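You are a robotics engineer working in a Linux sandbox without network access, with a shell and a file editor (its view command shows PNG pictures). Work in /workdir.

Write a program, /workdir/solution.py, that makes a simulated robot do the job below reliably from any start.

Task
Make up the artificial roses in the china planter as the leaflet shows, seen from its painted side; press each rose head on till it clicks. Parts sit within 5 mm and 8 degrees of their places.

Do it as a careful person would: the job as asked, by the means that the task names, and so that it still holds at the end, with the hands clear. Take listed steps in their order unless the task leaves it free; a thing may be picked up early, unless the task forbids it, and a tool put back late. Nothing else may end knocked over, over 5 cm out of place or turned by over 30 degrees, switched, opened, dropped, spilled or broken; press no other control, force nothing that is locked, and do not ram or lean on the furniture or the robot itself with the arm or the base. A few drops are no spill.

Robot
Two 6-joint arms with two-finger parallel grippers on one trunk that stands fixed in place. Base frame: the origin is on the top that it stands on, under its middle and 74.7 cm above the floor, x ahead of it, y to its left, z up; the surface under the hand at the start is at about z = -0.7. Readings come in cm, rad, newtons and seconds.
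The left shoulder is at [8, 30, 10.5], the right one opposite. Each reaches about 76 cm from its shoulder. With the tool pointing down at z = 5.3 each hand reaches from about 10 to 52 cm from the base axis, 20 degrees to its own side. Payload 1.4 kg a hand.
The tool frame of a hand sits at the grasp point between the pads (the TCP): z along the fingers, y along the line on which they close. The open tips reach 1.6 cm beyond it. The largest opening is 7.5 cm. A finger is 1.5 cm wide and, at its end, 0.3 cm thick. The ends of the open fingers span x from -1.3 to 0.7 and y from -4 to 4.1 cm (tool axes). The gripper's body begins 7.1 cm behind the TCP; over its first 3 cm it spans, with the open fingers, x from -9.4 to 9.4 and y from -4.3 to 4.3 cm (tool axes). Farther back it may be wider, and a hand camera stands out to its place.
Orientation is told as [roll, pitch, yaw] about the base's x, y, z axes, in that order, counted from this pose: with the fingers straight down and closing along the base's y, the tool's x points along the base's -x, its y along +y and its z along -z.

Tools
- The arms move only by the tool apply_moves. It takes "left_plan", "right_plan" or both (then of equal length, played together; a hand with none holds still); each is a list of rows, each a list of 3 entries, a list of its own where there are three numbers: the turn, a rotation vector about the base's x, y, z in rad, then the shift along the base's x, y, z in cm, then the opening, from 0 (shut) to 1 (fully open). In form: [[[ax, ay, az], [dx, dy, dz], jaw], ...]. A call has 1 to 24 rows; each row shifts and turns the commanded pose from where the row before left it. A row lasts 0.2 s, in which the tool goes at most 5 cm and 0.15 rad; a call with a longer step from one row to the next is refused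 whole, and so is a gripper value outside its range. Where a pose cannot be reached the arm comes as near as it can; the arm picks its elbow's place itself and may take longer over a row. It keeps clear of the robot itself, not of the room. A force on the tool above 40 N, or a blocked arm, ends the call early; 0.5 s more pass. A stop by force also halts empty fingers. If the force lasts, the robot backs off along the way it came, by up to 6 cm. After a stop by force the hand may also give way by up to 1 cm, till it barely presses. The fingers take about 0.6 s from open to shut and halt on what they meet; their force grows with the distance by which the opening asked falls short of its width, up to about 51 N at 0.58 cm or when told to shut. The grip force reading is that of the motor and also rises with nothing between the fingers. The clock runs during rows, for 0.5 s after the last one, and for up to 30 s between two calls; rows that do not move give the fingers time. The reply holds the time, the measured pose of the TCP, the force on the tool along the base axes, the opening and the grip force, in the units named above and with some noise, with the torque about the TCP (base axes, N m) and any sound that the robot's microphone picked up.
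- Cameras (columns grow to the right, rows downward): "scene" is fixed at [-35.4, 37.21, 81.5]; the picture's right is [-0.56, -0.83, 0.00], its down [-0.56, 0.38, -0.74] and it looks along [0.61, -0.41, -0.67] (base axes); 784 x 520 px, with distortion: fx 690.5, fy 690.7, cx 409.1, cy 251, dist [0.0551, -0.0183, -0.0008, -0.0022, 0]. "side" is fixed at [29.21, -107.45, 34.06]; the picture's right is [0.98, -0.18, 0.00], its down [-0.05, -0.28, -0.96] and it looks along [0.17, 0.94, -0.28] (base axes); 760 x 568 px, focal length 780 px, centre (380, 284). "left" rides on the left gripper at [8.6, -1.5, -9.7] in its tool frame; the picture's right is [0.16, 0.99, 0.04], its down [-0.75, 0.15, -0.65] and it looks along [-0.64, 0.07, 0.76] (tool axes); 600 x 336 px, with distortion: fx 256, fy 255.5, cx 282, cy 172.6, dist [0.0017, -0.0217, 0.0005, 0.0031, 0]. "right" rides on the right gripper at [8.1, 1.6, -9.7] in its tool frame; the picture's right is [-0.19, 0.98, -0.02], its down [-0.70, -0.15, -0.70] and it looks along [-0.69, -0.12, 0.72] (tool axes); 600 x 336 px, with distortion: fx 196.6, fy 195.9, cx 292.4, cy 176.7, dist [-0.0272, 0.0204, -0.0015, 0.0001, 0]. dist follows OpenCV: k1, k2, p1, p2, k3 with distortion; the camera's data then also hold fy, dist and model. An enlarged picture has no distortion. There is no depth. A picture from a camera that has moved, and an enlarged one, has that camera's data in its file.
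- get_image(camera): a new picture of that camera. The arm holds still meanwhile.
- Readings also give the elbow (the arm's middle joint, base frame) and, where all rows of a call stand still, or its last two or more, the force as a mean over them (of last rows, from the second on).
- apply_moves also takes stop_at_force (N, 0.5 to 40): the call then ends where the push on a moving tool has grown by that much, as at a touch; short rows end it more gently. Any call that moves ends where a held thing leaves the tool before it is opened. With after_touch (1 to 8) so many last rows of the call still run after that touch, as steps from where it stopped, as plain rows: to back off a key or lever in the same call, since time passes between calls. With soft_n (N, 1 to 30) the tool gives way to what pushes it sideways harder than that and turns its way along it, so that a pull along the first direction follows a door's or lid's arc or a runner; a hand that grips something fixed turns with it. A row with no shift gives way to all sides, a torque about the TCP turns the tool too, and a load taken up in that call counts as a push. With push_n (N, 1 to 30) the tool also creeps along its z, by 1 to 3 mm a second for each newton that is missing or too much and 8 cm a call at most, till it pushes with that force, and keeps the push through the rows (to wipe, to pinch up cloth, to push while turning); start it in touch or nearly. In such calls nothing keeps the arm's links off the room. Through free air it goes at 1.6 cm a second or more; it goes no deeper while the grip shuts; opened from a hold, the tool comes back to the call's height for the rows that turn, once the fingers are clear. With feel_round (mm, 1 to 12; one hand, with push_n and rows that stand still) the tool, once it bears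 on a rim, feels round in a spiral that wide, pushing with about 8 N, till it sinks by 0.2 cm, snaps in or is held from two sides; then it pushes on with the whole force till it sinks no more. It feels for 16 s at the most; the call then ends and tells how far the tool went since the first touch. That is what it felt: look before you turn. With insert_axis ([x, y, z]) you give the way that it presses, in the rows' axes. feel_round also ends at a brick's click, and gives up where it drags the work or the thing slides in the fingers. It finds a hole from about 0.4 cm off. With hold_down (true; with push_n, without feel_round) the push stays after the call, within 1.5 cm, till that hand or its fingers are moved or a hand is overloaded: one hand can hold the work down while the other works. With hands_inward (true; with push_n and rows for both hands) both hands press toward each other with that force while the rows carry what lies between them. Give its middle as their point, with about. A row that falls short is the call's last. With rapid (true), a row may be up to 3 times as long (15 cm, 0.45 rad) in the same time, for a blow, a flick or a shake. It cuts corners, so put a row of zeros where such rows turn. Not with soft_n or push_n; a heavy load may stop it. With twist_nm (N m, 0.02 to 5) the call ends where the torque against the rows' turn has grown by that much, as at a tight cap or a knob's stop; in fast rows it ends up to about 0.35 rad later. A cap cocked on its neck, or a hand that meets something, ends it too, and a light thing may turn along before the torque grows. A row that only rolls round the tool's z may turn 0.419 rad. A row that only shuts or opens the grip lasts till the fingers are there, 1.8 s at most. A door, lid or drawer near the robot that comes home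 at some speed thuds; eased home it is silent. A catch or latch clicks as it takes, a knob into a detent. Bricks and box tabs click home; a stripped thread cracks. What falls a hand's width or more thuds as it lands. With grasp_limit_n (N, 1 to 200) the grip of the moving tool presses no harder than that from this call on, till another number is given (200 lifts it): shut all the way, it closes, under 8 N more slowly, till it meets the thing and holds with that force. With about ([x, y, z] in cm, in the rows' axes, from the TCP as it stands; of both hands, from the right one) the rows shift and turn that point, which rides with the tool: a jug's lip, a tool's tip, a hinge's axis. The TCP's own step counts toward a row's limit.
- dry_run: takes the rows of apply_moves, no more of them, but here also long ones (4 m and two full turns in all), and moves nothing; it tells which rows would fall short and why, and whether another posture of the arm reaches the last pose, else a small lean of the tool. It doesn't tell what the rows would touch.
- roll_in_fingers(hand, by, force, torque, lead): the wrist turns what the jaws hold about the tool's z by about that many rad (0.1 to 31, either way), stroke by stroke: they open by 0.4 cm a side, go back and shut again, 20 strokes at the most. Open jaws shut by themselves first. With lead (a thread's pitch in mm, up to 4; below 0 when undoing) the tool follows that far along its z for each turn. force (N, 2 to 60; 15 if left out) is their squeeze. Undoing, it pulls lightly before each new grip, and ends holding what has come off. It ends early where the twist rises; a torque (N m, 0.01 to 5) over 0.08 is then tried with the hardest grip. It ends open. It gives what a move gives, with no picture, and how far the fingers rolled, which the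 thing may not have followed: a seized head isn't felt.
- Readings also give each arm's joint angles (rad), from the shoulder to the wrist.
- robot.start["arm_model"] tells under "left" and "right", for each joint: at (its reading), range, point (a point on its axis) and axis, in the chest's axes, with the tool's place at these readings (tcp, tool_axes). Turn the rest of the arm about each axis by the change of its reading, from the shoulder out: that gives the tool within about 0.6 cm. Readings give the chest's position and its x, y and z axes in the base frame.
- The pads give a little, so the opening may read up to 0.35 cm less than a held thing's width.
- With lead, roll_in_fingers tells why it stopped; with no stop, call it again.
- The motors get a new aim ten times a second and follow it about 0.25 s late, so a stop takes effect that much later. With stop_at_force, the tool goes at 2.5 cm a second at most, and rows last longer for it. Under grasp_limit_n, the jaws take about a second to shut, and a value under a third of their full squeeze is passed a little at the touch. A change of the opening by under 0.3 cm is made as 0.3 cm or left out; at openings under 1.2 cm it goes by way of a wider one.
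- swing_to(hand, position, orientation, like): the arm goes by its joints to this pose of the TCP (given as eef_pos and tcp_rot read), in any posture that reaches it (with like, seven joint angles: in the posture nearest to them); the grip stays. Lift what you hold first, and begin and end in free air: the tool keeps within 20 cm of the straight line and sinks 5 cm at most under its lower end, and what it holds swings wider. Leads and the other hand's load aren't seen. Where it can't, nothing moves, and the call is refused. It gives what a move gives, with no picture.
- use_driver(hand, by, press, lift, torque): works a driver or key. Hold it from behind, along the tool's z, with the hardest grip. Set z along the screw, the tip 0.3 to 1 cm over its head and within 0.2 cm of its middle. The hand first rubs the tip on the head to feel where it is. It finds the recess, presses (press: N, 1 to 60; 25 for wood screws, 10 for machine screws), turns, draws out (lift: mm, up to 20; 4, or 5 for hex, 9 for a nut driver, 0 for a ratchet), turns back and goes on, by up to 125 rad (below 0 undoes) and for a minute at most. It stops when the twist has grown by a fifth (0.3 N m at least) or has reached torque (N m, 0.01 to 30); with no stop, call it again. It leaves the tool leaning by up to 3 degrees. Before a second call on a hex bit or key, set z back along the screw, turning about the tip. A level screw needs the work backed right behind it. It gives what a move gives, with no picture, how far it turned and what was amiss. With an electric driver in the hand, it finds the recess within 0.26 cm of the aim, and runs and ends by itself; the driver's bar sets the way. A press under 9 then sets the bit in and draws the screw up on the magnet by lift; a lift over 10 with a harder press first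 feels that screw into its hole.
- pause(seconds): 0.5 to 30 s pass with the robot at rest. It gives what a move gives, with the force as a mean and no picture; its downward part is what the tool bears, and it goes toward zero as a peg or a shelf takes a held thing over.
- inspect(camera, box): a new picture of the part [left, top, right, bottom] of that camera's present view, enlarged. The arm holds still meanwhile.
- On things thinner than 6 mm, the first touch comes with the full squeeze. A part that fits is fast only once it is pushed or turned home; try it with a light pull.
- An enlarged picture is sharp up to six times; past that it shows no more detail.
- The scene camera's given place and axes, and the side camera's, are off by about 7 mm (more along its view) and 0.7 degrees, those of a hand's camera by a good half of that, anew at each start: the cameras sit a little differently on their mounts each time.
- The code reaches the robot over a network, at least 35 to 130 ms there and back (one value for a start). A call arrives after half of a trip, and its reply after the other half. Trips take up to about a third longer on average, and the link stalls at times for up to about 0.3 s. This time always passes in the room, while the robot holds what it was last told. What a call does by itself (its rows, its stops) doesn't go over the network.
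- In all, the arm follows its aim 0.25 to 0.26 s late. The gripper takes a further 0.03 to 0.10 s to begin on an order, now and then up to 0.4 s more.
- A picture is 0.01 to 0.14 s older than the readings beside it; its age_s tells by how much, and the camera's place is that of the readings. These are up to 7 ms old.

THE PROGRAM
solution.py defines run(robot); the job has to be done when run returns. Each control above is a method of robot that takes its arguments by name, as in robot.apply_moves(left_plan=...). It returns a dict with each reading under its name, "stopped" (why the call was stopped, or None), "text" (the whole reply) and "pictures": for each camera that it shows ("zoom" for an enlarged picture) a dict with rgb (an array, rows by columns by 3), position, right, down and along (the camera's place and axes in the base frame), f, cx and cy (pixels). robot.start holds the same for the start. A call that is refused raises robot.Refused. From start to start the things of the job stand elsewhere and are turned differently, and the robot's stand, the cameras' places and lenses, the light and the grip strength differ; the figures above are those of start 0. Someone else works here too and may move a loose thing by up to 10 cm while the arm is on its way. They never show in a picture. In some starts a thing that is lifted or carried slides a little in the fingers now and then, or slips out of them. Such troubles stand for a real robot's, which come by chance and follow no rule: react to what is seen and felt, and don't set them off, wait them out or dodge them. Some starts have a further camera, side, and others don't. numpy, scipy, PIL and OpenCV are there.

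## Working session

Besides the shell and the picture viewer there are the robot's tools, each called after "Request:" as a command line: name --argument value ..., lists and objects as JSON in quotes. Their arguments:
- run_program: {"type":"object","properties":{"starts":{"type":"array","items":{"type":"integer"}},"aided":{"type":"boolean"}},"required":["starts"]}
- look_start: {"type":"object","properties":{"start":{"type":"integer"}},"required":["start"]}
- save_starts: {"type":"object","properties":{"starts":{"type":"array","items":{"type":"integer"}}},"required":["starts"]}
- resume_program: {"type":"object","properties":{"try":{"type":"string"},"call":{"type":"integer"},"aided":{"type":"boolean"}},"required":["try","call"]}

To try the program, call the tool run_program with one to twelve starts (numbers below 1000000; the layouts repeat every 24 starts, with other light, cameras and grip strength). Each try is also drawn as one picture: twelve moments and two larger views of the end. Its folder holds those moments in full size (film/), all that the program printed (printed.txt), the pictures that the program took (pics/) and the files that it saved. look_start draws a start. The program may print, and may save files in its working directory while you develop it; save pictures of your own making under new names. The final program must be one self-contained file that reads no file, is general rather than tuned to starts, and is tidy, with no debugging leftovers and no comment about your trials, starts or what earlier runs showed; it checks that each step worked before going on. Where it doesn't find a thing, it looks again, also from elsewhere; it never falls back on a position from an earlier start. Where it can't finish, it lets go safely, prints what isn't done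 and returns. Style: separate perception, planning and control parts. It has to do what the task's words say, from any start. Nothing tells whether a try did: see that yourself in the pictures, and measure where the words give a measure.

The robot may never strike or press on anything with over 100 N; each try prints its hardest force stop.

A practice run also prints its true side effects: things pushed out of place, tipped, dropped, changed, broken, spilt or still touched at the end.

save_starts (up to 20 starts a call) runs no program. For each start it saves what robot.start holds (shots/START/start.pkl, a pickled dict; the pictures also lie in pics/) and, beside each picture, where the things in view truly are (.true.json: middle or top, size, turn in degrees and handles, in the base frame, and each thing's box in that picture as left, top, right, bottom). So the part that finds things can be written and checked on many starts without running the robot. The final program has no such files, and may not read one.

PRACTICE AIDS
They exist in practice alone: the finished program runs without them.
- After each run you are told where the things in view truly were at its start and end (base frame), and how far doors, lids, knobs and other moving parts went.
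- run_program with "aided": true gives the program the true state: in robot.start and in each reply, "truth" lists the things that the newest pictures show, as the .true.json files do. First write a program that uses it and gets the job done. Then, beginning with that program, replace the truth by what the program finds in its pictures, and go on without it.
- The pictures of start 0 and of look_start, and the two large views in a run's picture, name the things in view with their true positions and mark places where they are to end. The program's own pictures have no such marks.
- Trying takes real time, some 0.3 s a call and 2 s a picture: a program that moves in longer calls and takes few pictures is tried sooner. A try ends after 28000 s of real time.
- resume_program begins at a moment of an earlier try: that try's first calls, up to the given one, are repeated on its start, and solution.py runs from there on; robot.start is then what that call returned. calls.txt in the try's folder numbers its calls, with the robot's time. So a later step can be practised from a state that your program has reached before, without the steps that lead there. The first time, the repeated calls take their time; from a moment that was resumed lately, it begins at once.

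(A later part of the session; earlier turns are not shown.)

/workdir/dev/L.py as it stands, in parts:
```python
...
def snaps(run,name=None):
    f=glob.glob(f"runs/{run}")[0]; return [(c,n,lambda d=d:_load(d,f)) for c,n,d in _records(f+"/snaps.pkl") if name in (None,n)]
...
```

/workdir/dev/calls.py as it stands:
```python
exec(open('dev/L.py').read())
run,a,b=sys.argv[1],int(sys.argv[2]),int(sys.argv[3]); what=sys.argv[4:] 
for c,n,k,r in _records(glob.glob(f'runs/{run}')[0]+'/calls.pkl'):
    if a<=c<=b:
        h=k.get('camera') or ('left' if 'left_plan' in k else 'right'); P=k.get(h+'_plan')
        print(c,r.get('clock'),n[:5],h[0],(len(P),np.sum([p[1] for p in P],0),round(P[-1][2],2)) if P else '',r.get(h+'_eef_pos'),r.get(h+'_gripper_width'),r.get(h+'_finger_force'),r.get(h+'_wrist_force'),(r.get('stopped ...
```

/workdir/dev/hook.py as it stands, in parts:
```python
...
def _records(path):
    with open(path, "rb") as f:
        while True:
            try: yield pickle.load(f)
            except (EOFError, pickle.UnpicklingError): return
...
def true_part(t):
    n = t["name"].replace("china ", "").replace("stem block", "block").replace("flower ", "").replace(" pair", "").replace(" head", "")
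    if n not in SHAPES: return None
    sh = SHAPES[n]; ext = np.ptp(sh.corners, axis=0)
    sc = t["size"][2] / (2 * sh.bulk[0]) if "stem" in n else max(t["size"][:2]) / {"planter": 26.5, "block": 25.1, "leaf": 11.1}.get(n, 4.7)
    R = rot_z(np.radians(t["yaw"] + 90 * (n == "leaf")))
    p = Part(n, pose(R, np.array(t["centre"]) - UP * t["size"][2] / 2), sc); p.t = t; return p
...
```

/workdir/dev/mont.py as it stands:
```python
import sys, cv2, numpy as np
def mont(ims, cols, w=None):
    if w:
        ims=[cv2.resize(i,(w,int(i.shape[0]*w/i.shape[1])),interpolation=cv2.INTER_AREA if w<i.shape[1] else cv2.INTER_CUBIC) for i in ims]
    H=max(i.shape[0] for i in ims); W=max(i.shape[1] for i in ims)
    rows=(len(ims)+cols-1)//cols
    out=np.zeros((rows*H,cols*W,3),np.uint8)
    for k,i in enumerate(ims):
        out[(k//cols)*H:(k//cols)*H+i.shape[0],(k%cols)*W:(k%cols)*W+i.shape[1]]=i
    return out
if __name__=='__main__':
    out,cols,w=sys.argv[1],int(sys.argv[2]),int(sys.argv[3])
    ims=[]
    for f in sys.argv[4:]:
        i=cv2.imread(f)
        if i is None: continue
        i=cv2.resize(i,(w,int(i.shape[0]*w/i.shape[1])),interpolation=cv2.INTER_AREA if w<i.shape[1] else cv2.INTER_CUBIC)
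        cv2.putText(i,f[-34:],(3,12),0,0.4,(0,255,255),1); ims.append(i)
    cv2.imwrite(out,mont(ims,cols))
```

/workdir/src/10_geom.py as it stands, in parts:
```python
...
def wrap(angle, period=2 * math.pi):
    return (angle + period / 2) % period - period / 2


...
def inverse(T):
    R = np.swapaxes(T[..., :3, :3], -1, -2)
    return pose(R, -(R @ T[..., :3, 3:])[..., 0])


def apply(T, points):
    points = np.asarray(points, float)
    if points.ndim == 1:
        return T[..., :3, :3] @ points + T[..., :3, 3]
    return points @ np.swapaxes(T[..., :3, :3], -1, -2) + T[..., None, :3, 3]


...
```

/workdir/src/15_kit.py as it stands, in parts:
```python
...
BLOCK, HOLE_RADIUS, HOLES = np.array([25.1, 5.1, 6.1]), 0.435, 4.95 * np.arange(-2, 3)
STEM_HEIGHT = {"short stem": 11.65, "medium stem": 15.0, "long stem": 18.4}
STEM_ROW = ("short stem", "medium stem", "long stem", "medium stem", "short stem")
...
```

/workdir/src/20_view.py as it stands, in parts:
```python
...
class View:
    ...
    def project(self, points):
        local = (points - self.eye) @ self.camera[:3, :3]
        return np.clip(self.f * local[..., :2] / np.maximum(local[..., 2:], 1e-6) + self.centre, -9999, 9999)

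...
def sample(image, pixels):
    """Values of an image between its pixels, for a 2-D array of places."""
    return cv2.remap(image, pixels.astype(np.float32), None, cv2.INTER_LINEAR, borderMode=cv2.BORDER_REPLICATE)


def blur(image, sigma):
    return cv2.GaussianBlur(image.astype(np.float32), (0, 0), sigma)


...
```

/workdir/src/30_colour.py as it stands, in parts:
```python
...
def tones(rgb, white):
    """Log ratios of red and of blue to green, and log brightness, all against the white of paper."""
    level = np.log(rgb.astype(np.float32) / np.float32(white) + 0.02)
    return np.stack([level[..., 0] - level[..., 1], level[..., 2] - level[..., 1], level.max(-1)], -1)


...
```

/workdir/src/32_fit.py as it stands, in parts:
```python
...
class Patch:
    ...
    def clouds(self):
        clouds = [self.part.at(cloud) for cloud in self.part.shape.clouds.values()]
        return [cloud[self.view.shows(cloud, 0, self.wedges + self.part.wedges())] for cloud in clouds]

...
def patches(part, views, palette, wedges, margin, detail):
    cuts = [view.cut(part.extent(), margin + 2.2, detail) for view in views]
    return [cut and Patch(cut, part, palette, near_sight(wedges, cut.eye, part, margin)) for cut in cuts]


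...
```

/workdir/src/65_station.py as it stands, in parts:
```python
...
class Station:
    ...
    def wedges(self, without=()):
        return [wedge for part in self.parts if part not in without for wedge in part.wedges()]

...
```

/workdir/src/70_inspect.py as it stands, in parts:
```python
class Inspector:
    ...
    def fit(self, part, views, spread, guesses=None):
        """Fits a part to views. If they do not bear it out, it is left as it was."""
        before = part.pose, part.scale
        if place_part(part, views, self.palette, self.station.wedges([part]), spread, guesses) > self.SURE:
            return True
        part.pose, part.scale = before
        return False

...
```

```bash
cd /workdir && python3 dev/calls.py 029_start8 206 222 block planter 2>&1 | cut -c1-260; cat dev/show.py; R=16 S=600 python3 dev/show.py 029_start8:206,221,225
```

```text
206 None inspe l  None None None None   [([29.3, 5.0, 1.8], -118.0, 0), ([28.4, 5.5, 11.9], 63.0, 18), ([59.8, -2.0, 13.1], -123.0, 0)]
207 357.1 apply r (6, array([ 0.25, -0.59, -2.24]), 0.0) [28.52, 4.31, 11.85] 4.79 34.9 [1.0, 2.3, -0.5]   [([29.3, 5.0, 1.8], -118.0, 0), ([28.4, 4.3, 9.6], 62.0, 18), ([59.8, -2.0, 13.1], -123.0, 0)]
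208 358.3 apply r (2, array([ 0.52,  0.47, -0.11]), 0.0) [28.9, 4.33, 12.03] 4.79 35.2 [-1.3, -2.0, -1.4]   [([29.3, 5.0, 1.8], -118.0, 0), ([28.8, 4.3, 9.8], 62.0, 18), ([59.8, -2.0, 13.1], -123.0, 0)]
209 359.7 apply r (3, array([-0.71, -0.25, -1.54]), 0.0) [28.6, 4.31, 10.46] 4.79 34.7 [0.4, 1.3, 0.1]   [([29.3, 5.0, 1.8], -118.0, 0), ([28.7, 4.1, 8.2], 62.0, 18), ([59.8, -2.0, 13.1], -123.0, 0)]
210 360.9 apply r (2, array([0.07, 0.04, 0.72]), 0.0) [28.7, 4.3, 10.61] 4.79 35.4 [-0.2, -0.6, -1.8]   [([29.3, 5.0, 1.8], -118.0, 0), ([28.7, 4.2, 8.3], 62.0, 18), ([59.8, -2.0, 13.1], -123.0, 0)]
211 362.1 apply r (2, array([-0.03,  0.21, -0.93]), 0.0) [28.75, 4.58, 10.6] 4.79 34.8 [0.7, 1.3, 0.2]   [([29.3, 5.0, 1.8], -118.0, 0), ([28.9, 4.4, 8.4], 62.0, 18), ([59.8, -2.0, 13.1], -123.0, 0)]
212 363.6 apply r (3, array([-0.35,  1.39, -0.06]), 0.0) [28.5, 5.68, 10.52] 4.79 34.7 [0.8, -1.4, -0.4]   [([29.3, 5.0, 1.8], -118.0, 0), ([28.7, 5.5, 8.3], 62.0, 18), ([59.8, -2.0, 13.1], -123.0, 0)]
213 366.9 apply r (12, array([ 1.09, -1.03, -0.94]), 0.0) [29.66, 4.87, 9.8] 4.79 34.9 [-1.4, -0.9, -1.1]   [([29.3, 5.0, 1.8], -118.0, 0), ([29.2, 5.1, 7.3], 62.0, 6), ([59.8, -2.0, 13.1], -123.0, 0)]
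214 369.3 apply r (8, array([ 0.05, -0.59, -1.73]), 0.0) [29.76, 4.74, 8.43] 4.79 34.5 [2.5, 2.3, 0.7]   [([29.3, 5.0, 1.8], -118.0, 0), ([29.2, 4.9, 6.1], 62.0, 8), ([59.8, -2.0, 13.1], -123.0, 0)]
215 371.2 apply r (5, array([-0.2 , -0.39, -1.61]), 0.0) [29.71, 4.61, 7.4] 4.77 34.6 [0.6, 0.5, 3.1]   [([29.3, 5.0, 1.8], -118.0, 0), ([29.1, 4.7, 5.2], 62.0, 11), ([59.8, -2.0, 13.1], -123.0, 0)]
216 373.1 apply r (5, array([-0.03,  0.01, -1.  ]), 0.0) [29.87, 4.9, 7.3] 4.77 35.2 [-0.5, -3.1, 9.1]   [([29.3, 5.0, 1.8], -118.0, 0), ([29.3, 4.9, 5.1], 62.0, 11), ([59.8, -2.0, 13.1], -123.0, 0)]
217 374.9 apply r (4, array([0., 0., 0.]), 0.81) [29.6, 4.52, 6.55] 6.07 0.0 [-0.7, 0.4, 1.5]   [([29.3, 5.0, 1.8], -118.0, 0), ([29.3, 4.9, 5.1], 62.0, 11), ([59.8, -2.0, 13.1], -123.0, 0)]
218 376.9 apply r (6, array([-0.44, -0.72,  2.89]), 0.81) [28.94, 3.49, 7.52] 6.07 0.0 [0.1, 1.5, -1.5]   [([29.3, 5.0, 1.8], -118.0, 0), ([29.3, 4.9, 5.1], 62.0, 11), ([59.8, -2.0, 13.1], -123.0, 0)]
219 378.9 apply r (6, array([-0.35, -0.78,  1.7 ]), 0.81) [28.57, 2.71, 9.21] 6.07 0.1 [-0.6, 0.6, -1.8]   [([29.3, 5.0, 1.8], -118.0, 0), ([29.3, 4.9, 5.1], 62.0, 11), ([59.8, -2.0, 13.1], -123.0, 0)]
220 None inspe l  None None None None   [([29.3, 5.0, 1.8], -118.0, 0), ([29.3, 4.9, 5.1], 62.0, 11), ([59.8, -2.0, 13.1], -123.0, 0)]
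221 None inspe r  None None None None   [([29.3, 5.0, 1.8], -118.0, 0), ([29.3, 4.9, 5.1], 62.0, 11), ([59.8, -2.0, 13.1], -123.0, 0)]
222 383.2 apply l (12, array([ 5.91, -1.82, -1.57]), 0.0) [22.77, 14.99, 15.89] 0.0 44.4 [-1.0, -1.1, -1.0]   [([29.3, 5.0, 1.8], -118.0, 0), ([29.3, 4.9, 5.1], 62.0, 11), ([59.8, -2.0, 13.1], -123.0, 0)]
exec(open('dev/L.py').read())
def crop(v,P,r,size=330):
    c=v.project(P[None])[0]; k=size/(2*r*v.pixels_per_cm(P)); M=np.array([[k,0,size/2-k*c[0]],[0,k,size/2-k*c[1]]])
    w=View(dict(rgb=cv2.warpAffine(v.rgb,M,(size,size),flags=cv2.INTER_CUBIC),f=v.f*k,cx=k*v.centre[0]+M[0,2]+.5,cy=k*v.centre[1]+M[1,2]+.5),v.camera,v.hand,v.balls,v.wedges)
    w.rgb=np.uint8(255*(w.rgb/255.)**.7); return w
def show(run,calls,r=None,size=330):
    ims=[]
    for c,n,get in snaps(run):
        if c not in calls or n not in('fit','fit_joint'): continue
        a=get(); I=a[0]; n=='fit_joint' and a[1].hold(a[2].part); [getattr(I,n)(*a[1:]) for _ in range(int(os.environ.get('N',1)))]
        parts,views,P=([a[1]],a[2],a[1].middle) if n=='fit' else ([a[2].part,a[2].base],a[3],a[2].part.foot+.5*UP)
        for v in views:
            w=crop(v,P,r or (2.2 if n!='fit' else length(parts[0].extent()-P).max()+2.5),size); im=w.rgb.copy(); w.centre=w.centre+DRIFT.get(v.camera.tobytes(),0)*w.pixels_per_cm(P)
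            for p,col in zip(parts,((255,0,255),(255,255,0))):
                Q=p.at(p.shape.edges(p.local(w.eye))[0]); Q=Q[w.shows(Q,0,I.station.wedges())]
                for u in w.project(Q): cv2.circle(im,tuple(int(k) for k in np.round(u*8)),8,col,-1,cv2.LINE_AA,3)
                if p.kind=='rose': cv2.polylines(im,[cv2.convexHull(w.project(p.at(revolved(*PETALS))).astype(np.int32))],True,col,1)
            im=np.ascontiguousarray(im[::-1,::-1]) if w.camera[2,1]>0 else im
            cv2.putText(im,f'{c}{v.hand[0]}',(3,14),0,.5,(255,255,255),1); ims.append(im)
    return ims
if __name__=='__main__':
    ims=[]; r=float(os.environ.get('R',0)); size=int(os.environ.get('S',330))
    for arg in sys.argv[1:]:
        run,cs=arg.split(':'); ims+=show(run,[int(c) for c in cs.split(',')],r,size)
    save(ims,min(1320//size,len(ims)))
  joint 1 [0.88 0.81 0.94 0.71] [0.99, 0.95] rel [-0.12  0.35  4.96] tilt [-0.2   0.24] [-0.  0.] twist 0.01 sd [0.07 0.06 0.03] slip [-0.03 -0.01 -0.14] cross 0.94
  place block [0.54] [0.23 0.36] 0.56 [29.12  5.35  2.42] [-0.03 -0.03  1.  ]
  place block [0.69] [0.32 0.49] 0.76 [28.99  5.29  1.83] [-0.   -0.01  1.  ]
```

View /tmp/m.png

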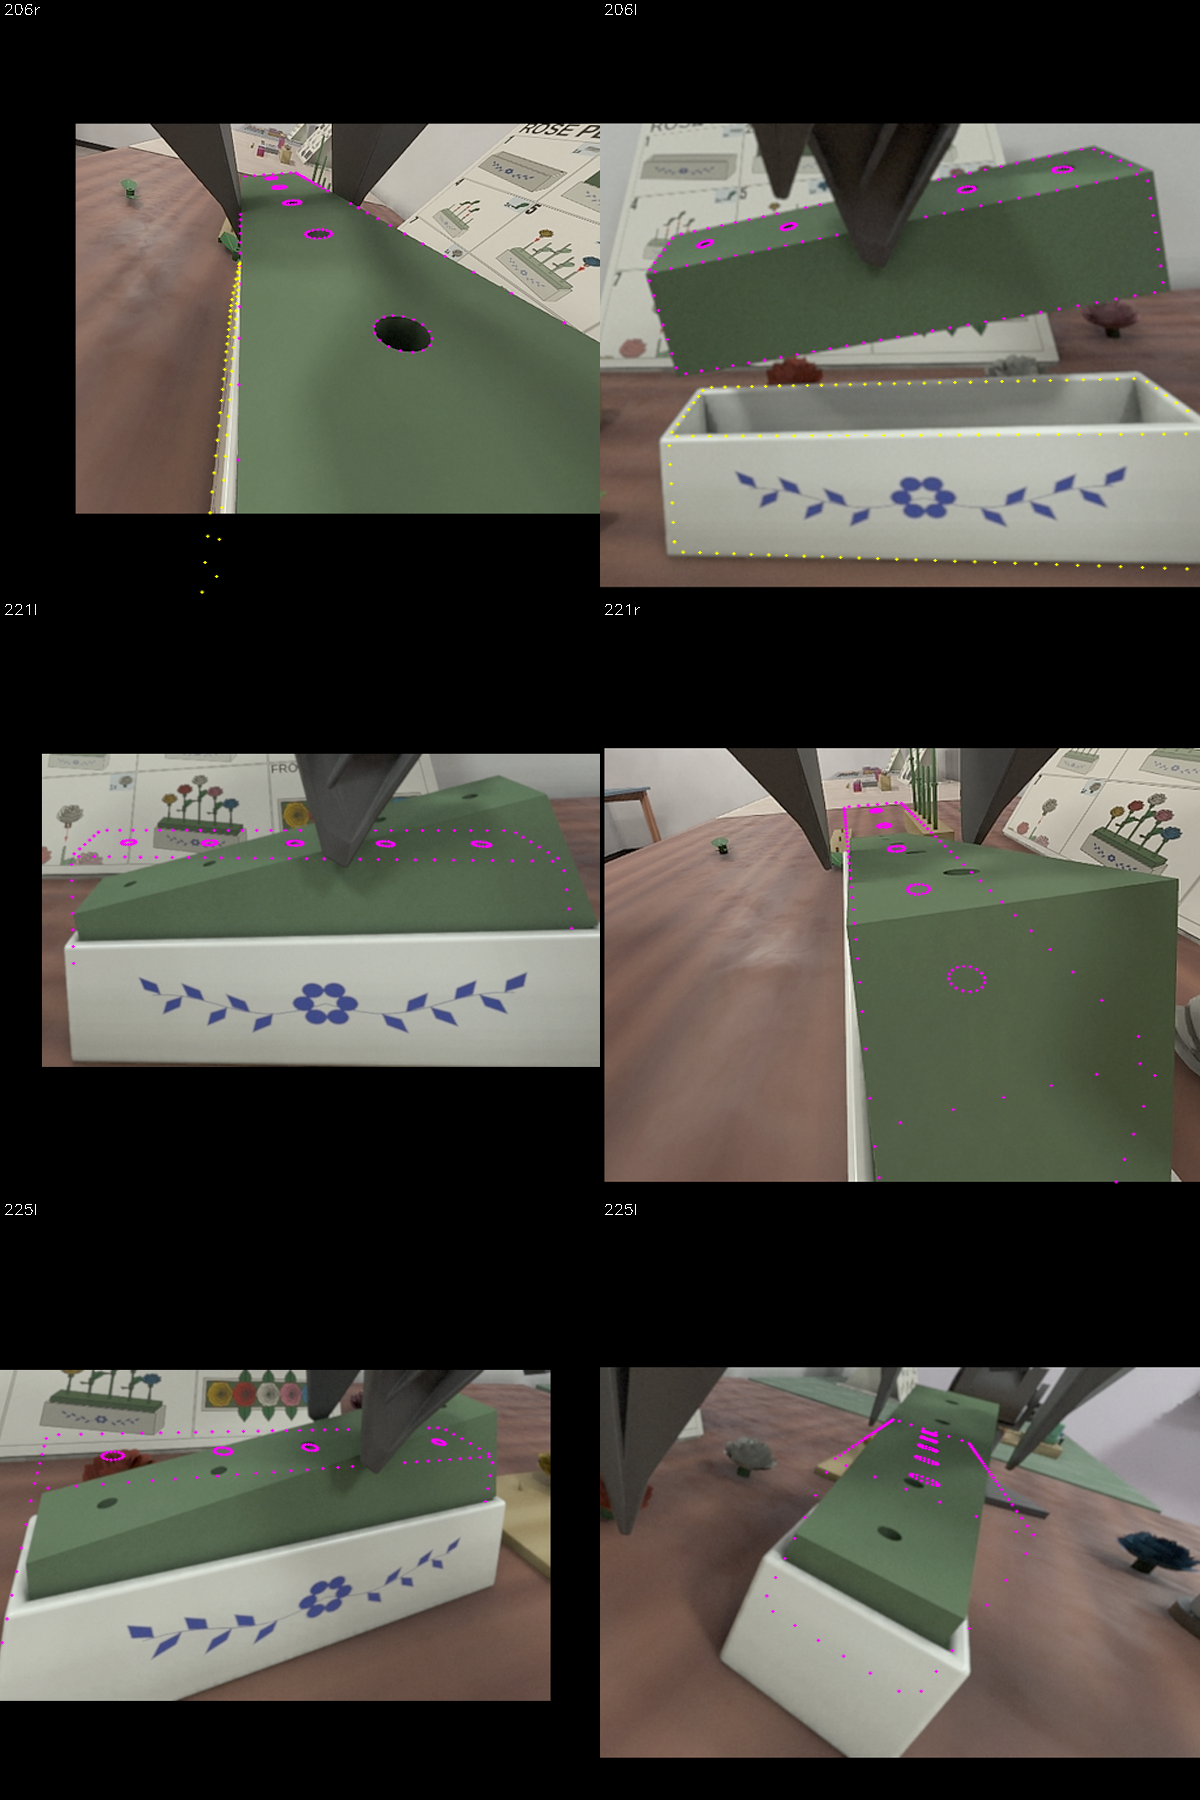

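```bash
cd /workdir && grep -n -E "TROUBLE|take |check|!!|skipped|MISS" runs/029_start13/notes.txt | cut -c1-200 | sed -n 1,80p; python3 dev/events.py '029_start13*' | head -30
```

```text
60:[750|166|264] take block -0.48 left tilt 0.15 [0.   0.   6.25] [12.09  5.96  0.16] None
75:[838|167|299] check block offset 0.19 high -0.22 twist -0.01 True
76:[839|168|299] take leaf -4.79 left tilt 0.1 [ 0.07 -0.05  2.25] [37.36 35.25 -0.14] [13.69  0.83  0.08]
82:[894|170|329] take long stem -1.17 left tilt 0.36 [-0.1   0.1  14.28] [29.45 49.46  0.59] None
100:[964|171|371] check long stem offset 0.15 high -0.36 twist 0.0 True
101:[965|172|371] take medium stem -1.13 left tilt 0.49 [ 0.    0.19 12.95] [32.76 36.12  0.52] None
119:[1041|173|414] check medium stem offset 0.08 high -0.36 twist 0.0 True
120:[1042|174|414] take medium stem -1.29 left tilt 0.36 [-0.04  0.14 12.98] [30.65 44.92  0.75] None
137:[1099|175|449] check medium stem offset 0.17 high -0.12 twist 0.0 True
138:[1100|176|449] take short stem -0.62 left tilt 0.49 [ 0.    0.19 11.65] [31.77 40.53  0.78] None
156:[1161|176|488] check short stem offset 0.03 high -0.04 twist 0.0 True
157:[1161|177|488] take short stem -0.96 left tilt 0.49 [ 0.05  0.18 11.65] [33.92 31.66  0.78] None
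174:[1223|178|530] check short stem offset 0.2 high -0.04 twist 0.0 True
175:[1224|179|530] take leaf -2.41 left tilt 0.6 [ 0.47 -0.2   2.1 ] [13.66  0.77 -0.21] None
183:[1281|180|559]   MISS 0.05 0.05 [ 0.4 -1.8  3.1]
196:[1317|180|581] check leaf offset 0.1 high -0.16 twist -0.01 True
197:[1318|182|581] take leaf -2.62 left tilt 0.2 [-0.18  0.04  2.24] [18.1  40.93  1.19] [13.69  0.83  0.08]
203:[1371|183|610] take leaf -1.49 right tilt 0.6 [0.5 0.1 2.1] [13.81  0.82 -0.13] None
221:[1461|184|658] check leaf offset 0.15 high -0.42 twist 0.0 True
222:[1462|186|658] take leaf -3.35 left tilt 0.69 [-0.38  0.43  1.94] [30.68 58.15  0.88] [12.08  5.96  0.08]
227:[1488|187|673] TROUBLE no free way for the left arm
230:[1527|189|690] take leaf -1.58 left tilt 0.6 [-0.42  0.29  2.1 ] [25.6  -5.01 -0.12] None
238:[1580|190|718]   MISS 0.03 0.02 [ 1.1 -1.4  1. ]
251:[1612|190|740] check leaf offset 0.09 high -0.11 twist 0.01 True
252:[1613|191|740] take blue rose -1.37 right tilt 0.68 [-0.22 -0.22  2.73] [55.25 -8.02 -0.04] None
263:[1677|191|772]   !! apply_moves None snap
267:[1698|192|782] check blue rose offset 0.25 high 0.04 twist 0.0 True
268:[1698|192|782] take pink rose -1.01 right tilt 0.6 [-0.28  0.    2.75] [ 51.8  -32.19   0.16] None
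281:[1780|193|824]   !! apply_moves None snap
294:[1958|202|931] check pink rose offset 31.62 high -13.03 twist 0.0 False
295:[1958|202|931] take pink rose -1.4 left tilt 0.6 [0.   0.28 2.75] [ 22.92 -21.65  -0.43] None
304:[2104|203|973]   MISS -1.49 2.8 [ 4.2 -3.1  6.1]
310:[2234|203|1011]   MISS -0.53 1.06 [ 5.3 -2.2  1.7]
318:[2378|205|1053] TROUBLE the pink rose was lost from sight
319:[2382|205|1054]   !! apply_moves None thud
320:[2382|205|1054] TROUBLE the left arm stopped short: left hand out of reach, approached as far as the arm can
323:[2399|206|1065] take pink rose -1.09 left tilt 0.6 [0.07 0.27 2.75] [41.12  3.55 12.61] None
326:[2424|206|1081] TROUBLE the hand did not get to the pink rose
332:[2488|212|1113] take pink rose -2.84 right tilt 0.83 [-0.37  0.    2.67] [47.54 -6.45  0.38] None
343:[2627|213|1154]   MISS -1.64 2.28 [-1.6 -0.1 11.1]
352:[2808|215|1190] TROUBLE the pink rose was lost from sight
362:[2996|223|1327] skipped no free way for the left arm
367:[3040|228|1353] TROUBLE the pink rose was not found
381:[3269|244|1519] TROUBLE the pink rose was not found
395:[3491|259|1671] TROUBLE the pink rose was not found
409:[3714|274|1824] TROUBLE the pink rose was not found
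029_start13 959 1628.4 leaf pair [35.3, 10.9, 15.6] -52.0 3 -> [34.4, 10.9, 15.6] -52.0 2 hand 13 13
029_start13 975 1649.5 stem block [34.6, 10.6, 4.0] 138.0 1 -> [34.2, 10.9, 4.8] 137.0 4 hand 18 18
029_start13 975 1649.5 short flower stem [42.4, 3.4, 7.0] -79.0 3 -> [41.7, 3.7, 8.4] -82.0 7 hand 8 10
029_start13 975 1649.5 medium flower stem [30.7, 14.2, 8.8] -129.0 0 -> [29.9, 14.6, 8.8] -129.0 3 hand 20 19
029_start13 975 1649.5 leaf pair [34.6, 10.5, 15.6] -52.0 0 -> [33.4, 11.1, 15.6] -52.0 3 hand 14 12
029_start13 975 1649.5 leaf pair [30.6, 14.2, 12.0] -45.0 0 -> [29.7, 14.6, 12.0] -45.0 3 hand 19 18
029_start13 975 1649.5 long flower stem [34.6, 10.6, 10.7] -177.0 0 -> [33.8, 11.0, 10.7] -177.0 3 hand 14 14
029_start13 975 1649.5 blue rose head [26.7, 17.8, 14.2] 160.0 0 -> [25.5, 18.2, 14.1] 160.0 4 hand 25 23
029_start13 1013 1688.7 short flower stem [41.3, 3.5, 7.7] -84.0 5 -> [41.2, 3.5, 8.5] -84.0 6 hand 9 9
029_start13 1054 1729.7  thud
029_start13 1054 1729.7 short flower stem [41.2, 3.5, 8.2] -90.0 6 -> [41.5, 3.5, 7.0] -89.0 0 hand 9 9
029_start13 1054 1729.7 leaf pair [32.9, 10.8, 15.6] -53.0 4 -> [33.9, 11.0, 15.6] -52.0 0 hand 14 14
029_start13 1054 1729.7 red rose head [44.0, 3.0, 15.3] -35.0 61 -> [47.5, -6.7, 1.6] 123.0 28 hand 2 2
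029_start13 1055 1731.3 red rose head [47.5, -6.7, 1.6] 123.0 28 -> [49.0, -6.9, 1.4] 111.0 46 hand 12 12
029_start13 1068 1758.0 leaf pair [33.8, 10.9, 15.6] -52.0 0 -> [34.2, 11.7, 15.6] -50.0 4 hand 8 9
029_start13 1068 1758.0 leaf pair [37.2, 7.2, 12.0] 61.0 2 -> [37.9, 7.9, 12.1] 70.0 4 hand 8 8
029_start13 1070 1760.7 leaf pair [34.2, 11.7, 15.6] -50.0 4 -> [33.7, 10.9, 15.6] -52.0 0 hand 9 8
029_start13 1070 1760.7 leaf pair [37.9, 7.9, 12.1] 70.0 4 -> [37.5, 7.0, 12.0] 70.0 0 hand 9 7
029_start13 1154 1907.9 leaf pair [37.8, 7.7, 12.0] 70.0 3 -> [37.8, 6.7, 12.0] 70.0 2 hand 8 7
029_start13 1155 1909.5 leaf pair [33.9, 10.3, 15.6] -52.0 2 -> [33.3, 11.0, 15.6] -52.0 2 hand 11 10
029_start13 1191 1959.1 leaf pair [33.8, 10.0, 15.6] -52.0 3 -> [34.0, 10.9, 15.6] -51.0 0 hand 9 11
029_start13 1191 1959.1 blue rose head [25.9, 17.6, 14.2] 160.0 3 -> [26.2, 18.5, 14.2] 160.0 1 hand 16 16
029_start13 1191 1959.1 red rose head [40.7, 4.9, 17.0] -163.0 80 -> [30.0, 81.0, 2.3] 110.0 89 hand 1 4
029_start13 1192 1961.3 red rose head [30.0, 81.0, 2.3] 110.0 89 -> [4.4, 120.1, 2.2] -52.0 90 hand 80 80
029_start13 1193 1963.3 red rose head [4.4, 120.1, 2.2] -52.0 90 -> [12.2, 110.3, 2.2] 128.0 90 hand 121 121
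```

```bash
cd /workdir && sed -n 268,300p runs/029_start13/notes.txt | cut -c1-220; python3 dev/calls.py 029_start13 822 836 pink | cut -c1-200; grep -n "place pink" runs/029_start13/notes.txt | sed -n 3,6p | cut -c1-40
```

```text
[1698|192|782] take pink rose -1.01 right tilt 0.6 [-0.28  0.    2.75] [ 51.8  -32.19   0.16] None
[1706|192|787]   place pink rose [1.05] [1.0] 0.76 [ 51.74 -32.05   0.08] [0.03 0.06 1.  ]
[1706|192|787]   confirm [0.08 0.14 0.03]
[1715|192|794]   grip [-0.06  0.09 -0.08] 4.06 [ 3.4 -0.2  0.2]
[1719|192|796]   carry -0.99 [ 0.71  0.54  1.14  0.88 -0.09 -0.1 ]
[1731|192|800]   joint 1 [0.65 0.92 0.7  0.69] [0.09, 0.9] rel [ 0.37 -0.14  2.73] tilt [-0.03 -0.02] [-0.01 -0.  ] twist 0.0 sd [0.08 0.09 0.04] slip [-0.17 -0.03  0.3 ] cross 0.9
[1744|193|809]   joint 0 [0.89 0.83 0.77 0.78] [0.05, 0.98] rel [-0.11  0.17  0.54] tilt [ 0.01 -0.01] [-0.01  0.  ] twist 0.0 sd [0.04 0.05 0.03] slip [ 0.03  0.13 -0.04] cross 0.92
[1747|193|812]   joint 0 [0.89 0.87 0.77 0.81] [0.05, 0.96] rel [0.08 0.   0.55] tilt [ 0.02 -0.03] [-0.  0.] twist 0.0 sd [0.04 0.05 0.03] slip [ 0.02  0.02 -0.03] cross 0.91
[1752|193|816]   enter [0.03 0.09] -0.41
[1754|193|817]   enter [0.07 0.11] 0.56
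[1766|193|821]   straight 0.17 0.91 [1.  0.8 1.1]
[1771|193|822]   press 4.0 1.03 0.21 [ 0.2 -0.8  2.9] 
[1776|193|823]   press 7.5 1.16 0.22 [-2.1 -1.3  5.7] 
[1780|193|824]   !! apply_moves None snap
[1780|193|824]   press 11.0 1.4 0.29 [-1.3 -1.6 10. ] snap
[1795|193|829]   straight 0.21 1.06 [-0.5 -0.7 -1.9]
[1802|193|834]   place pink rose [0.86] [1.0] 0.26 [42.2   3.29 12.52] [0.03 0.01 1.  ]
[1808|193|838]   place pink rose [0.86] [1.0] 0.39 [42.2   3.32 12.58] [ 0.01 -0.01  1.  ]
[1849|194|861] pink rose [0.02, 0.0, 0.0] [0.09]
[1849|194|861] pink rose [0.03, 0.01, 0.01] [0.13]
[1849|195|861] pink rose [0.03, 0.01, 0.0] [0.1]
[1859|196|865]   place pink rose [ 0.1   0.04 -0.02 -0.01  0.03  0.04 -0.    0.31] [1.0] 0.0 [50.87  7.21  3.92] [-0.36  0.09 -0.93]
[1946|198|927] pink rose [0.17, 0.05, 0.02] [0.36]
[1948|200|927] pink rose [0.21, 0.02, 0.02] [0.58]
[1949|201|927] pink rose [0.18, 0.02, 0.02] [0.44]
[1958|202|931]   place pink rose [0.61 0.95 0.9  0.9  0.63 0.92 0.5  0.62] [1.0] 0.97 [ 22.92 -21.65  -0.43] [0.05 0.01 1.  ]
[1958|202|931] check pink rose offset 31.62 high -13.03 twist 0.0 False
[1958|202|931] take pink rose -1.4 left tilt 0.6 [0.   0.28 2.75] [ 22.92 -21.65  -0.43] None
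[1975|202|940]   grip [-0.02  0.11  0.05] 4.03 [-1.1  2.1 -0.2]
[1980|202|942]   carry -0.74 [-0.73  0.3   1.47  0.85 -0.29 -0.45]
[2005|202|947]   joint 1 [0.5  0.85 0.65 0.68] [0.75, 0.79] rel [-0.02 -1.65  3.54] tilt [0.01 0.01] [0.01 0.  ] twist 0.0 sd [0.12 0.13 0.08] slip [-0.2   0.12  0.05] cross 1.0
[2026|202|953]   joint 0 [0.67 0.75 0.43 0.64] [0.46, 0.67] rel [ 1.83 -1.76  3.21] tilt [-0.15  0.14] [0.03 0.01] twist 0.0 sd [0.1  0.1  0.09] slip [-0.06 -0.11 -0.08] cross 0.99
[2047|203|958]   joint 0 [0.44 0.89 0.57 0.67] [0.58, 0.67] rel [ 2.26 -1.64  3.05] tilt [-0.11  0.1 ] [0.04 0.01] twist 0.0 sd [0.09 0.09 0.09] slip [-0.07 -0.   -0.03] cross 0.99
822 1372.6 apply r (4, array([-0.52, -1.1 , -2.07]), 0.0) [42.95, 2.22, 14.61] 5.05 21.9 [0.2, -0.8, 2.9]   [([43.0, 3.1, 14.3], 113.0, 3)]
823 1374.1 apply r (4, array([-0.73, -0.61, -1.71]), 0.0) [42.99, 2.21, 14.49] 5.05 21.7 [-2.1, -1.3, 5.7]   [([43.0, 3.2, 14.2], 113.0, 3)]
824 1375.7 apply r (4, array([-0.81, -0.64, -1.63]), 0.0) [42.97, 2.13, 14.29] 5.05 21.8 [-1.3, -1.6, 10.0]  snap [([43.0, 3.1, 14.1], 113.0, 2)]
825 1377.3 apply r (4, array([1.11, 1.17, 2.04]), 0.0) [43.08, 2.37, 14.4] 5.05 21.0 [0.3, 1.6, 7.5]   [([43.2, 3.2, 14.1], 113.0, 2)]
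826 1379.0 apply r (4, array([1.07, 1.07, 2.87]), 0.0) [43.11, 2.47, 14.53] 5.05 20.9 [-0.2, -0.3, 2.8]   [([43.2, 3.3, 14.1], 113.0, 2)]
827 1380.1 apply r (2, array([-0.48,  0.06,  0.5 ]), 0.0) [43.03, 2.51, 14.56] 5.05 21.2 [-1.1, -2.1, -1.1]   [([43.1, 3.3, 14.2], 113.0, 2)]
828 1381.1 apply r (1, array([ 0.23, -0.45,  0.2 ]), 0.0) [43.11, 2.39, 14.56] 5.05 21.2 [-1.1, -0.8, -1.2]   [([43.1, 3.3, 14.2], 113.0, 2)]
829 1382.1 apply r (1, array([ 0.1 , -0.27,  0.15]), 0.0) [43.11, 2.19, 14.57] 5.05 21.9 [-0.5, -0.7, -1.9]   [([43.0, 3.2, 14.2], 113.0, 2)]
830 1383.8 apply r (4, array([0., 0., 0.]), 0.82) [43.09, 2.21, 14.58] 6.15 0.0 [0.5, 1.1, -0.5]   [([42.6, 3.3, 14.2], 114.0, 0)]
831 1385.7 apply r (5, array([-0.39, -0.53,  1.42]), 0.82) [42.44, 1.59, 15.4] 6.15 0.0 [0.1, 0.5, -1.2]   [([42.6, 3.3, 14.2], 114.0, 0)]
832 1387.6 apply r (6, array([-0.67, -0.75,  1.49]), 0.82) [41.77, 0.88, 17.07] 6.15 0.1 [0.2, -0.8, -0.3]   [([42.6, 3.3, 14.2], 114.0, 0)]
833 None inspe l  None None None None   [([42.6, 3.3, 14.2], 114.0, 0)]
834 None inspe r  None None None None   [([42.6, 3.3, 14.2], 114.0, 0)]
835 1391.9 apply r (8, array([-0.25,  4.35,  2.93]), 0.0) [41.26, 4.69, 21.27] 0.0 20.0 [1.9, -0.2, 0.6]   [([42.6, 3.3, 14.2], 114.0, 0)]
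836 None inspe r  None None None None   [([42.6, 3.3, 14.2], 114.0, 0)]
284:[1802|193|834]   place pink rose [0.
285:[1808|193|838]   place pink rose [0.
289:[1859|196|865]   place pink rose [ 0
293:[1958|202|931]   place pink rose [0.
```

```bash
cd /workdir && python3 dev/calls.py 029_start13 792 808 pink | cut -c1-170; python3 dev/show.py 029_start13:834,838,931,782
```

```text
792 1333.2 apply r (1, array([ 0.06,  0.58, -0.07]), 0.89) [52.17, -31.8, 2.13] 6.73 0.0 [-2.6, -0.7, 0.5]   [([52.4, -32.0, 1.5], 68.0, 0)]
793 1334.2 apply r (1, array([-0.52,  0.02,  0.22]), 0.89) [52.01, -31.66, 1.96] 6.73 0.0 [1.7, -0.9, 0.3]   [([52.4, -32.0, 1.5], 68.0, 0)]
794 1336.8 apply r (5, array([0., 0., 0.]), 0.0) [51.99, -31.76, 1.85] 4.06 15.3 [3.4, -0.2, 0.2]   [([52.4, -31.9, 1.5], 69.0, 1)]
795 1338.5 apply r (5, array([ 0.  , -0.13,  2.36]), 0.0) [52.03, -31.8, 3.43] 4.0 17.3 [-0.1, 0.2, -1.3]   [([52.4, -31.8, 3.0], 69.0, 1)]
796 1340.5 apply r (6, array([-0.02,  0.01,  2.01]), 0.0) [51.99, -31.71, 5.39] 4.0 16.9 [0.8, 1.3, -0.1]   [([52.4, -31.8, 5.0], 69.0, 1)]
797 1345.3 apply r (20, array([-9.18, 34.26, 11.51]), 0.0) [43.0, 2.41, 18.33] 4.0 17.2 [-1.8, -2.6, -1.7]   [([43.1, 3.2, 18.0], 114.0, 4)]
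798 None inspe r  None None None None   [([43.1, 3.2, 18.0], 114.0, 4)]
799 1349.8 apply l (17, array([ 28.44, -26.64, -13.01]), 0.0) [45.38, 21.29, 23.37] 0.0 11.5 [0.4, 0.3, 0.5]   [([43.1, 3.2, 18.0], 114.0, 4)]
800 None inspe l  None None None None   [([43.1, 3.2, 18.0], 114.0, 4)]
801 1352.1 apply r (5, array([-0.15,  0.15, -1.7 ]), 0.0) [42.85, 2.54, 16.77] 4.99 22.7 [-3.3, -3.9, -2.3]   [([42.9, 3.4, 16.4], 113.0, 3)]
802 1353.1 apply r (1, array([-0.16,  0.19, -0.18]), 0.0) [42.63, 2.74, 16.68] 5.05 21.5 [0.3, -0.4, 0.3]   [([42.7, 3.6, 16.3], 114.0, 3)]
803 1354.2 apply r (2, array([ 0.4 , -0.54, -0.17]), 0.0) [42.67, 2.45, 16.29] 5.05 21.6 [0.8, -0.5, 1.1]   [([42.5, 3.5, 15.9], 114.0, 3)]
804 1355.5 apply r (2, array([-0.4 ,  0.53, -0.08]), 0.0) [42.51, 2.65, 16.08] 5.05 21.8 [0.5, -0.2, 0.0]   [([42.5, 3.5, 15.7], 114.0, 3)]
805 1356.7 apply r (2, array([ 0.66, -0.37, -0.28]), 0.0) [42.8, 2.53, 16.09] 5.05 21.0 [-0.4, 0.3, 1.6]   [([42.6, 3.6, 15.7], 114.0, 3)]
806 1358.0 apply r (2, array([-0.6 ,  0.35,  0.41]), 0.0) [42.55, 2.69, 16.03] 5.05 21.7 [1.6, 1.0, 1.3]   [([42.6, 3.5, 15.6], 114.0, 3)]
807 1359.2 apply r (2, array([ 0.34, -0.6 ,  0.32]), 0.0) [42.83, 2.46, 16.16] 5.05 21.4 [-1.8, -0.7, -2.6]   [([42.7, 3.5, 15.8], 114.0, 3)]
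808 None inspe l  None None None None   [([42.7, 3.5, 15.8], 114.0, 3)]
  place blue rose [1.15] [1.0] 0.94 [26.6  17.89 12.53] [-0.   -0.01  1.  ]
  place pink rose [0.86] [1.0] 0.28 [42.2   3.3  12.52] [0.03 0.   1.  ]
  place pink rose [0.85] [1.0] 0.37 [42.21  3.31 12.58] [ 0.02 -0.01  1.  ]
  place pink rose [0.67 0.97 0.94 0.91 0.63 0.89 0.56 0.64] [1.0] 0.96 [ 22.84 -21.52  -0.38] [ 0.07 -0.01  1.  ]
```

View /tmp/m.png

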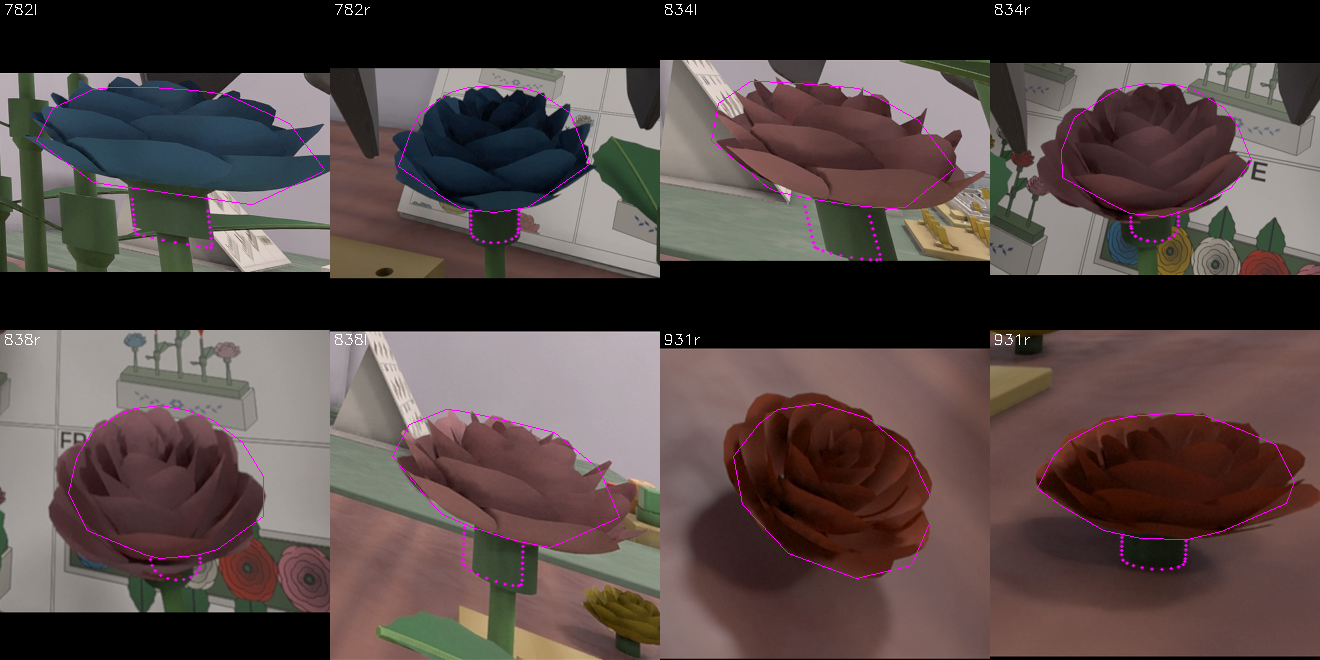

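```bash
cd /workdir && cat > /tmp/red.py <<'EOF'
exec(open('dev/L.py').read())
def note(*a): pass
for run in ['029_start0','029_start1','029_start5','029_start8','029_start13']:
    out={}
    for c,n,get in snaps(run,'fit'):
        if c>940 and '13' in run: break
        if c>190 and run.endswith('8'): break
        if 200<c<560 and '13' not in run: continue
        a=get(); I,p,views=a[:3]
        if p.name not in('red rose','pink rose'): continue
        I.SURE=0.15
        if I.fit(*a[1:]):
            for pa in patches(p,views,I.palette,I.station.wedges([p]),0.3,20):
                if pa is None: continue
                cl=pa.clouds()[-1]
                if len(cl)<10: continue
                cl=cl+0.3*(p.middle-cl); v=pa.view
                t=tones(sample(blur(v.rgb,1),v.project(cl)[None])[0],I.palette.whites[v.hand]); out.setdefault(p.name,[]).append('%.2f/%.2f'%tuple(np.median(t,0)[:2]))
    print(run,I.palette.table)
    for k,v in out.items(): print('  ',k,' '.join(v))
EOF
python3 /tmp/red.py
```

```text
029_start0 [ 0.41 -0.04]
   red rose 1.13/-0.26 1.16/-0.31 1.27/-0.35 1.45/-0.55 1.31/-0.38
   pink rose 0.67/0.13 0.60/0.12 0.68/0.13 0.63/0.06 0.61/0.12
029_start1 [ 0.28 -0.23]
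   red rose 1.05/-0.10 1.09/-0.11 1.26/-0.19 1.46/-0.33 1.26/-0.18
   pink rose 0.55/0.16 0.55/0.16 0.65/0.16 0.64/0.13 0.62/0.15
029_start5 [ 0.31 -0.5 ]
   red rose 1.11/-0.26 1.12/-0.22 1.13/-0.24 1.50/-0.48 1.21/-0.29
   pink rose 0.55/0.11 0.54/0.12 0.61/0.12 0.62/0.04 0.59/0.12
029_start8 [ 0.35 -0.09]
   red rose 0.99/-0.27 0.98/-0.28
   pink rose 0.46/0.12 0.50/0.10
029_start13 [ 0.36 -0.06]
   red rose 1.15/-0.51 1.13/-0.55
   pink rose 0.52/0.05 0.57/0.05 0.54/0.05 0.46/-0.00 0.55/0.06 0.58/0.06 0.50/0.04 1.21/-0.64 1.29/-0.67
```

```bash
cd /workdir && cat > dev/leafyaw.py <<'EOF'
exec(open('dev/L.py').read())
for run in sorted(glob.glob('runs/'+sys.argv[1])):
    if not os.path.isdir(run): continue
    last={}; P=None; out={}
    for c,n,k,r in _records(run+'/calls.pkl'):
        for t in r.get('truth') or []:
            if t['name']=='china planter': P=true_part(t)
        for t in r.get('truth') or []:
            if t['name']=='leaf pair' and P:
                l=apply(inverse(P.pose),np.array(t['centre'])); j=int(np.abs(HOLES*P.scale-l[0]).argmin())
                if abs(l[1])<1 and 9<l[2]<(STEM_HEIGHT[STEM_ROW[j]]-3.2)*P.scale:
                    y=round(np.degrees(wrap(np.radians(t['yaw']-P.t['yaw']),math.pi)))
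                    if abs(y-last.get(j,99))>=2: out.setdefault(j,[]).append(f'{c}:{y}'); last[j]=y
    print(run); [print('  ',j,' '.join(v)) for j,v in out.items()]
EOF
python3 dev/leafyaw.py '029_start*' | cut -c1-250; sed -n 240,251p runs/029_start13/notes.txt | cut -c1-200
```

```text
runs/029_start0
   1 510:2
   3 549:2
   2 651:0 890:2
runs/029_start1
   1 504:0
   3 554:0
   2 647:-2
runs/029_start13
   1 573:-1 944:-3 1191:4
   3 654:0 944:-68 1056:-76 1068:-67 1191:-69
   2 733:0 944:-9 1068:-7 1070:-9 1191:-7
runs/029_start2
runs/029_start4
runs/029_start5
   1 489:0
   3 528:0
   2 566:2
runs/029_start8
runs/029_start9
[1590|190|725]   enter [ 0.   -0.03] -0.3
[1591|190|726]   enter [-0.04  0.02] 0.3
[1595|190|728]   sink 1.5 1.49 0.07 [ 0.5 -1.8  1.4]
[1596|190|729]   sink 2.36 2.38 0.06 [ 0.9 -2.1  2. ]
[1598|190|730]   sink 3.22 3.2 0.04 [ 1.2 -2.2  0.9]
[1600|190|731]   sink 4.08 4.16 0.08 [ 1.4 -0.7  1.7]
[1602|190|732]   sink 4.94 4.96 0.11 [ 2.  -0.9  1.1]
[1604|190|733]   sink 5.8 5.69 0.02 [ 1.9 -2.1  1.5]
[1606|190|735]   joint 0 [0.7  0.73 0.83 0.73] [0.64, 0.96] rel [ 0.07  0.05 -5.71] tilt [ 0.01 -0.02] [-0. -0.] twist 0.06 sd [0.13 0.12 0.05] slip [-0.02  0.03  0.05] cross 0.93
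[1606|190|735]   straight 0.02 5.71 [ 1.9 -2.1  1.5]
[1612|190|740]   place leaf [1.37] [0.92 0.86] 0.84 [34.47 10.54 14.92] [-0.   -0.01  1.  ]
[1612|190|740] check leaf offset 0.09 high -0.11 twist 0.01 True
```

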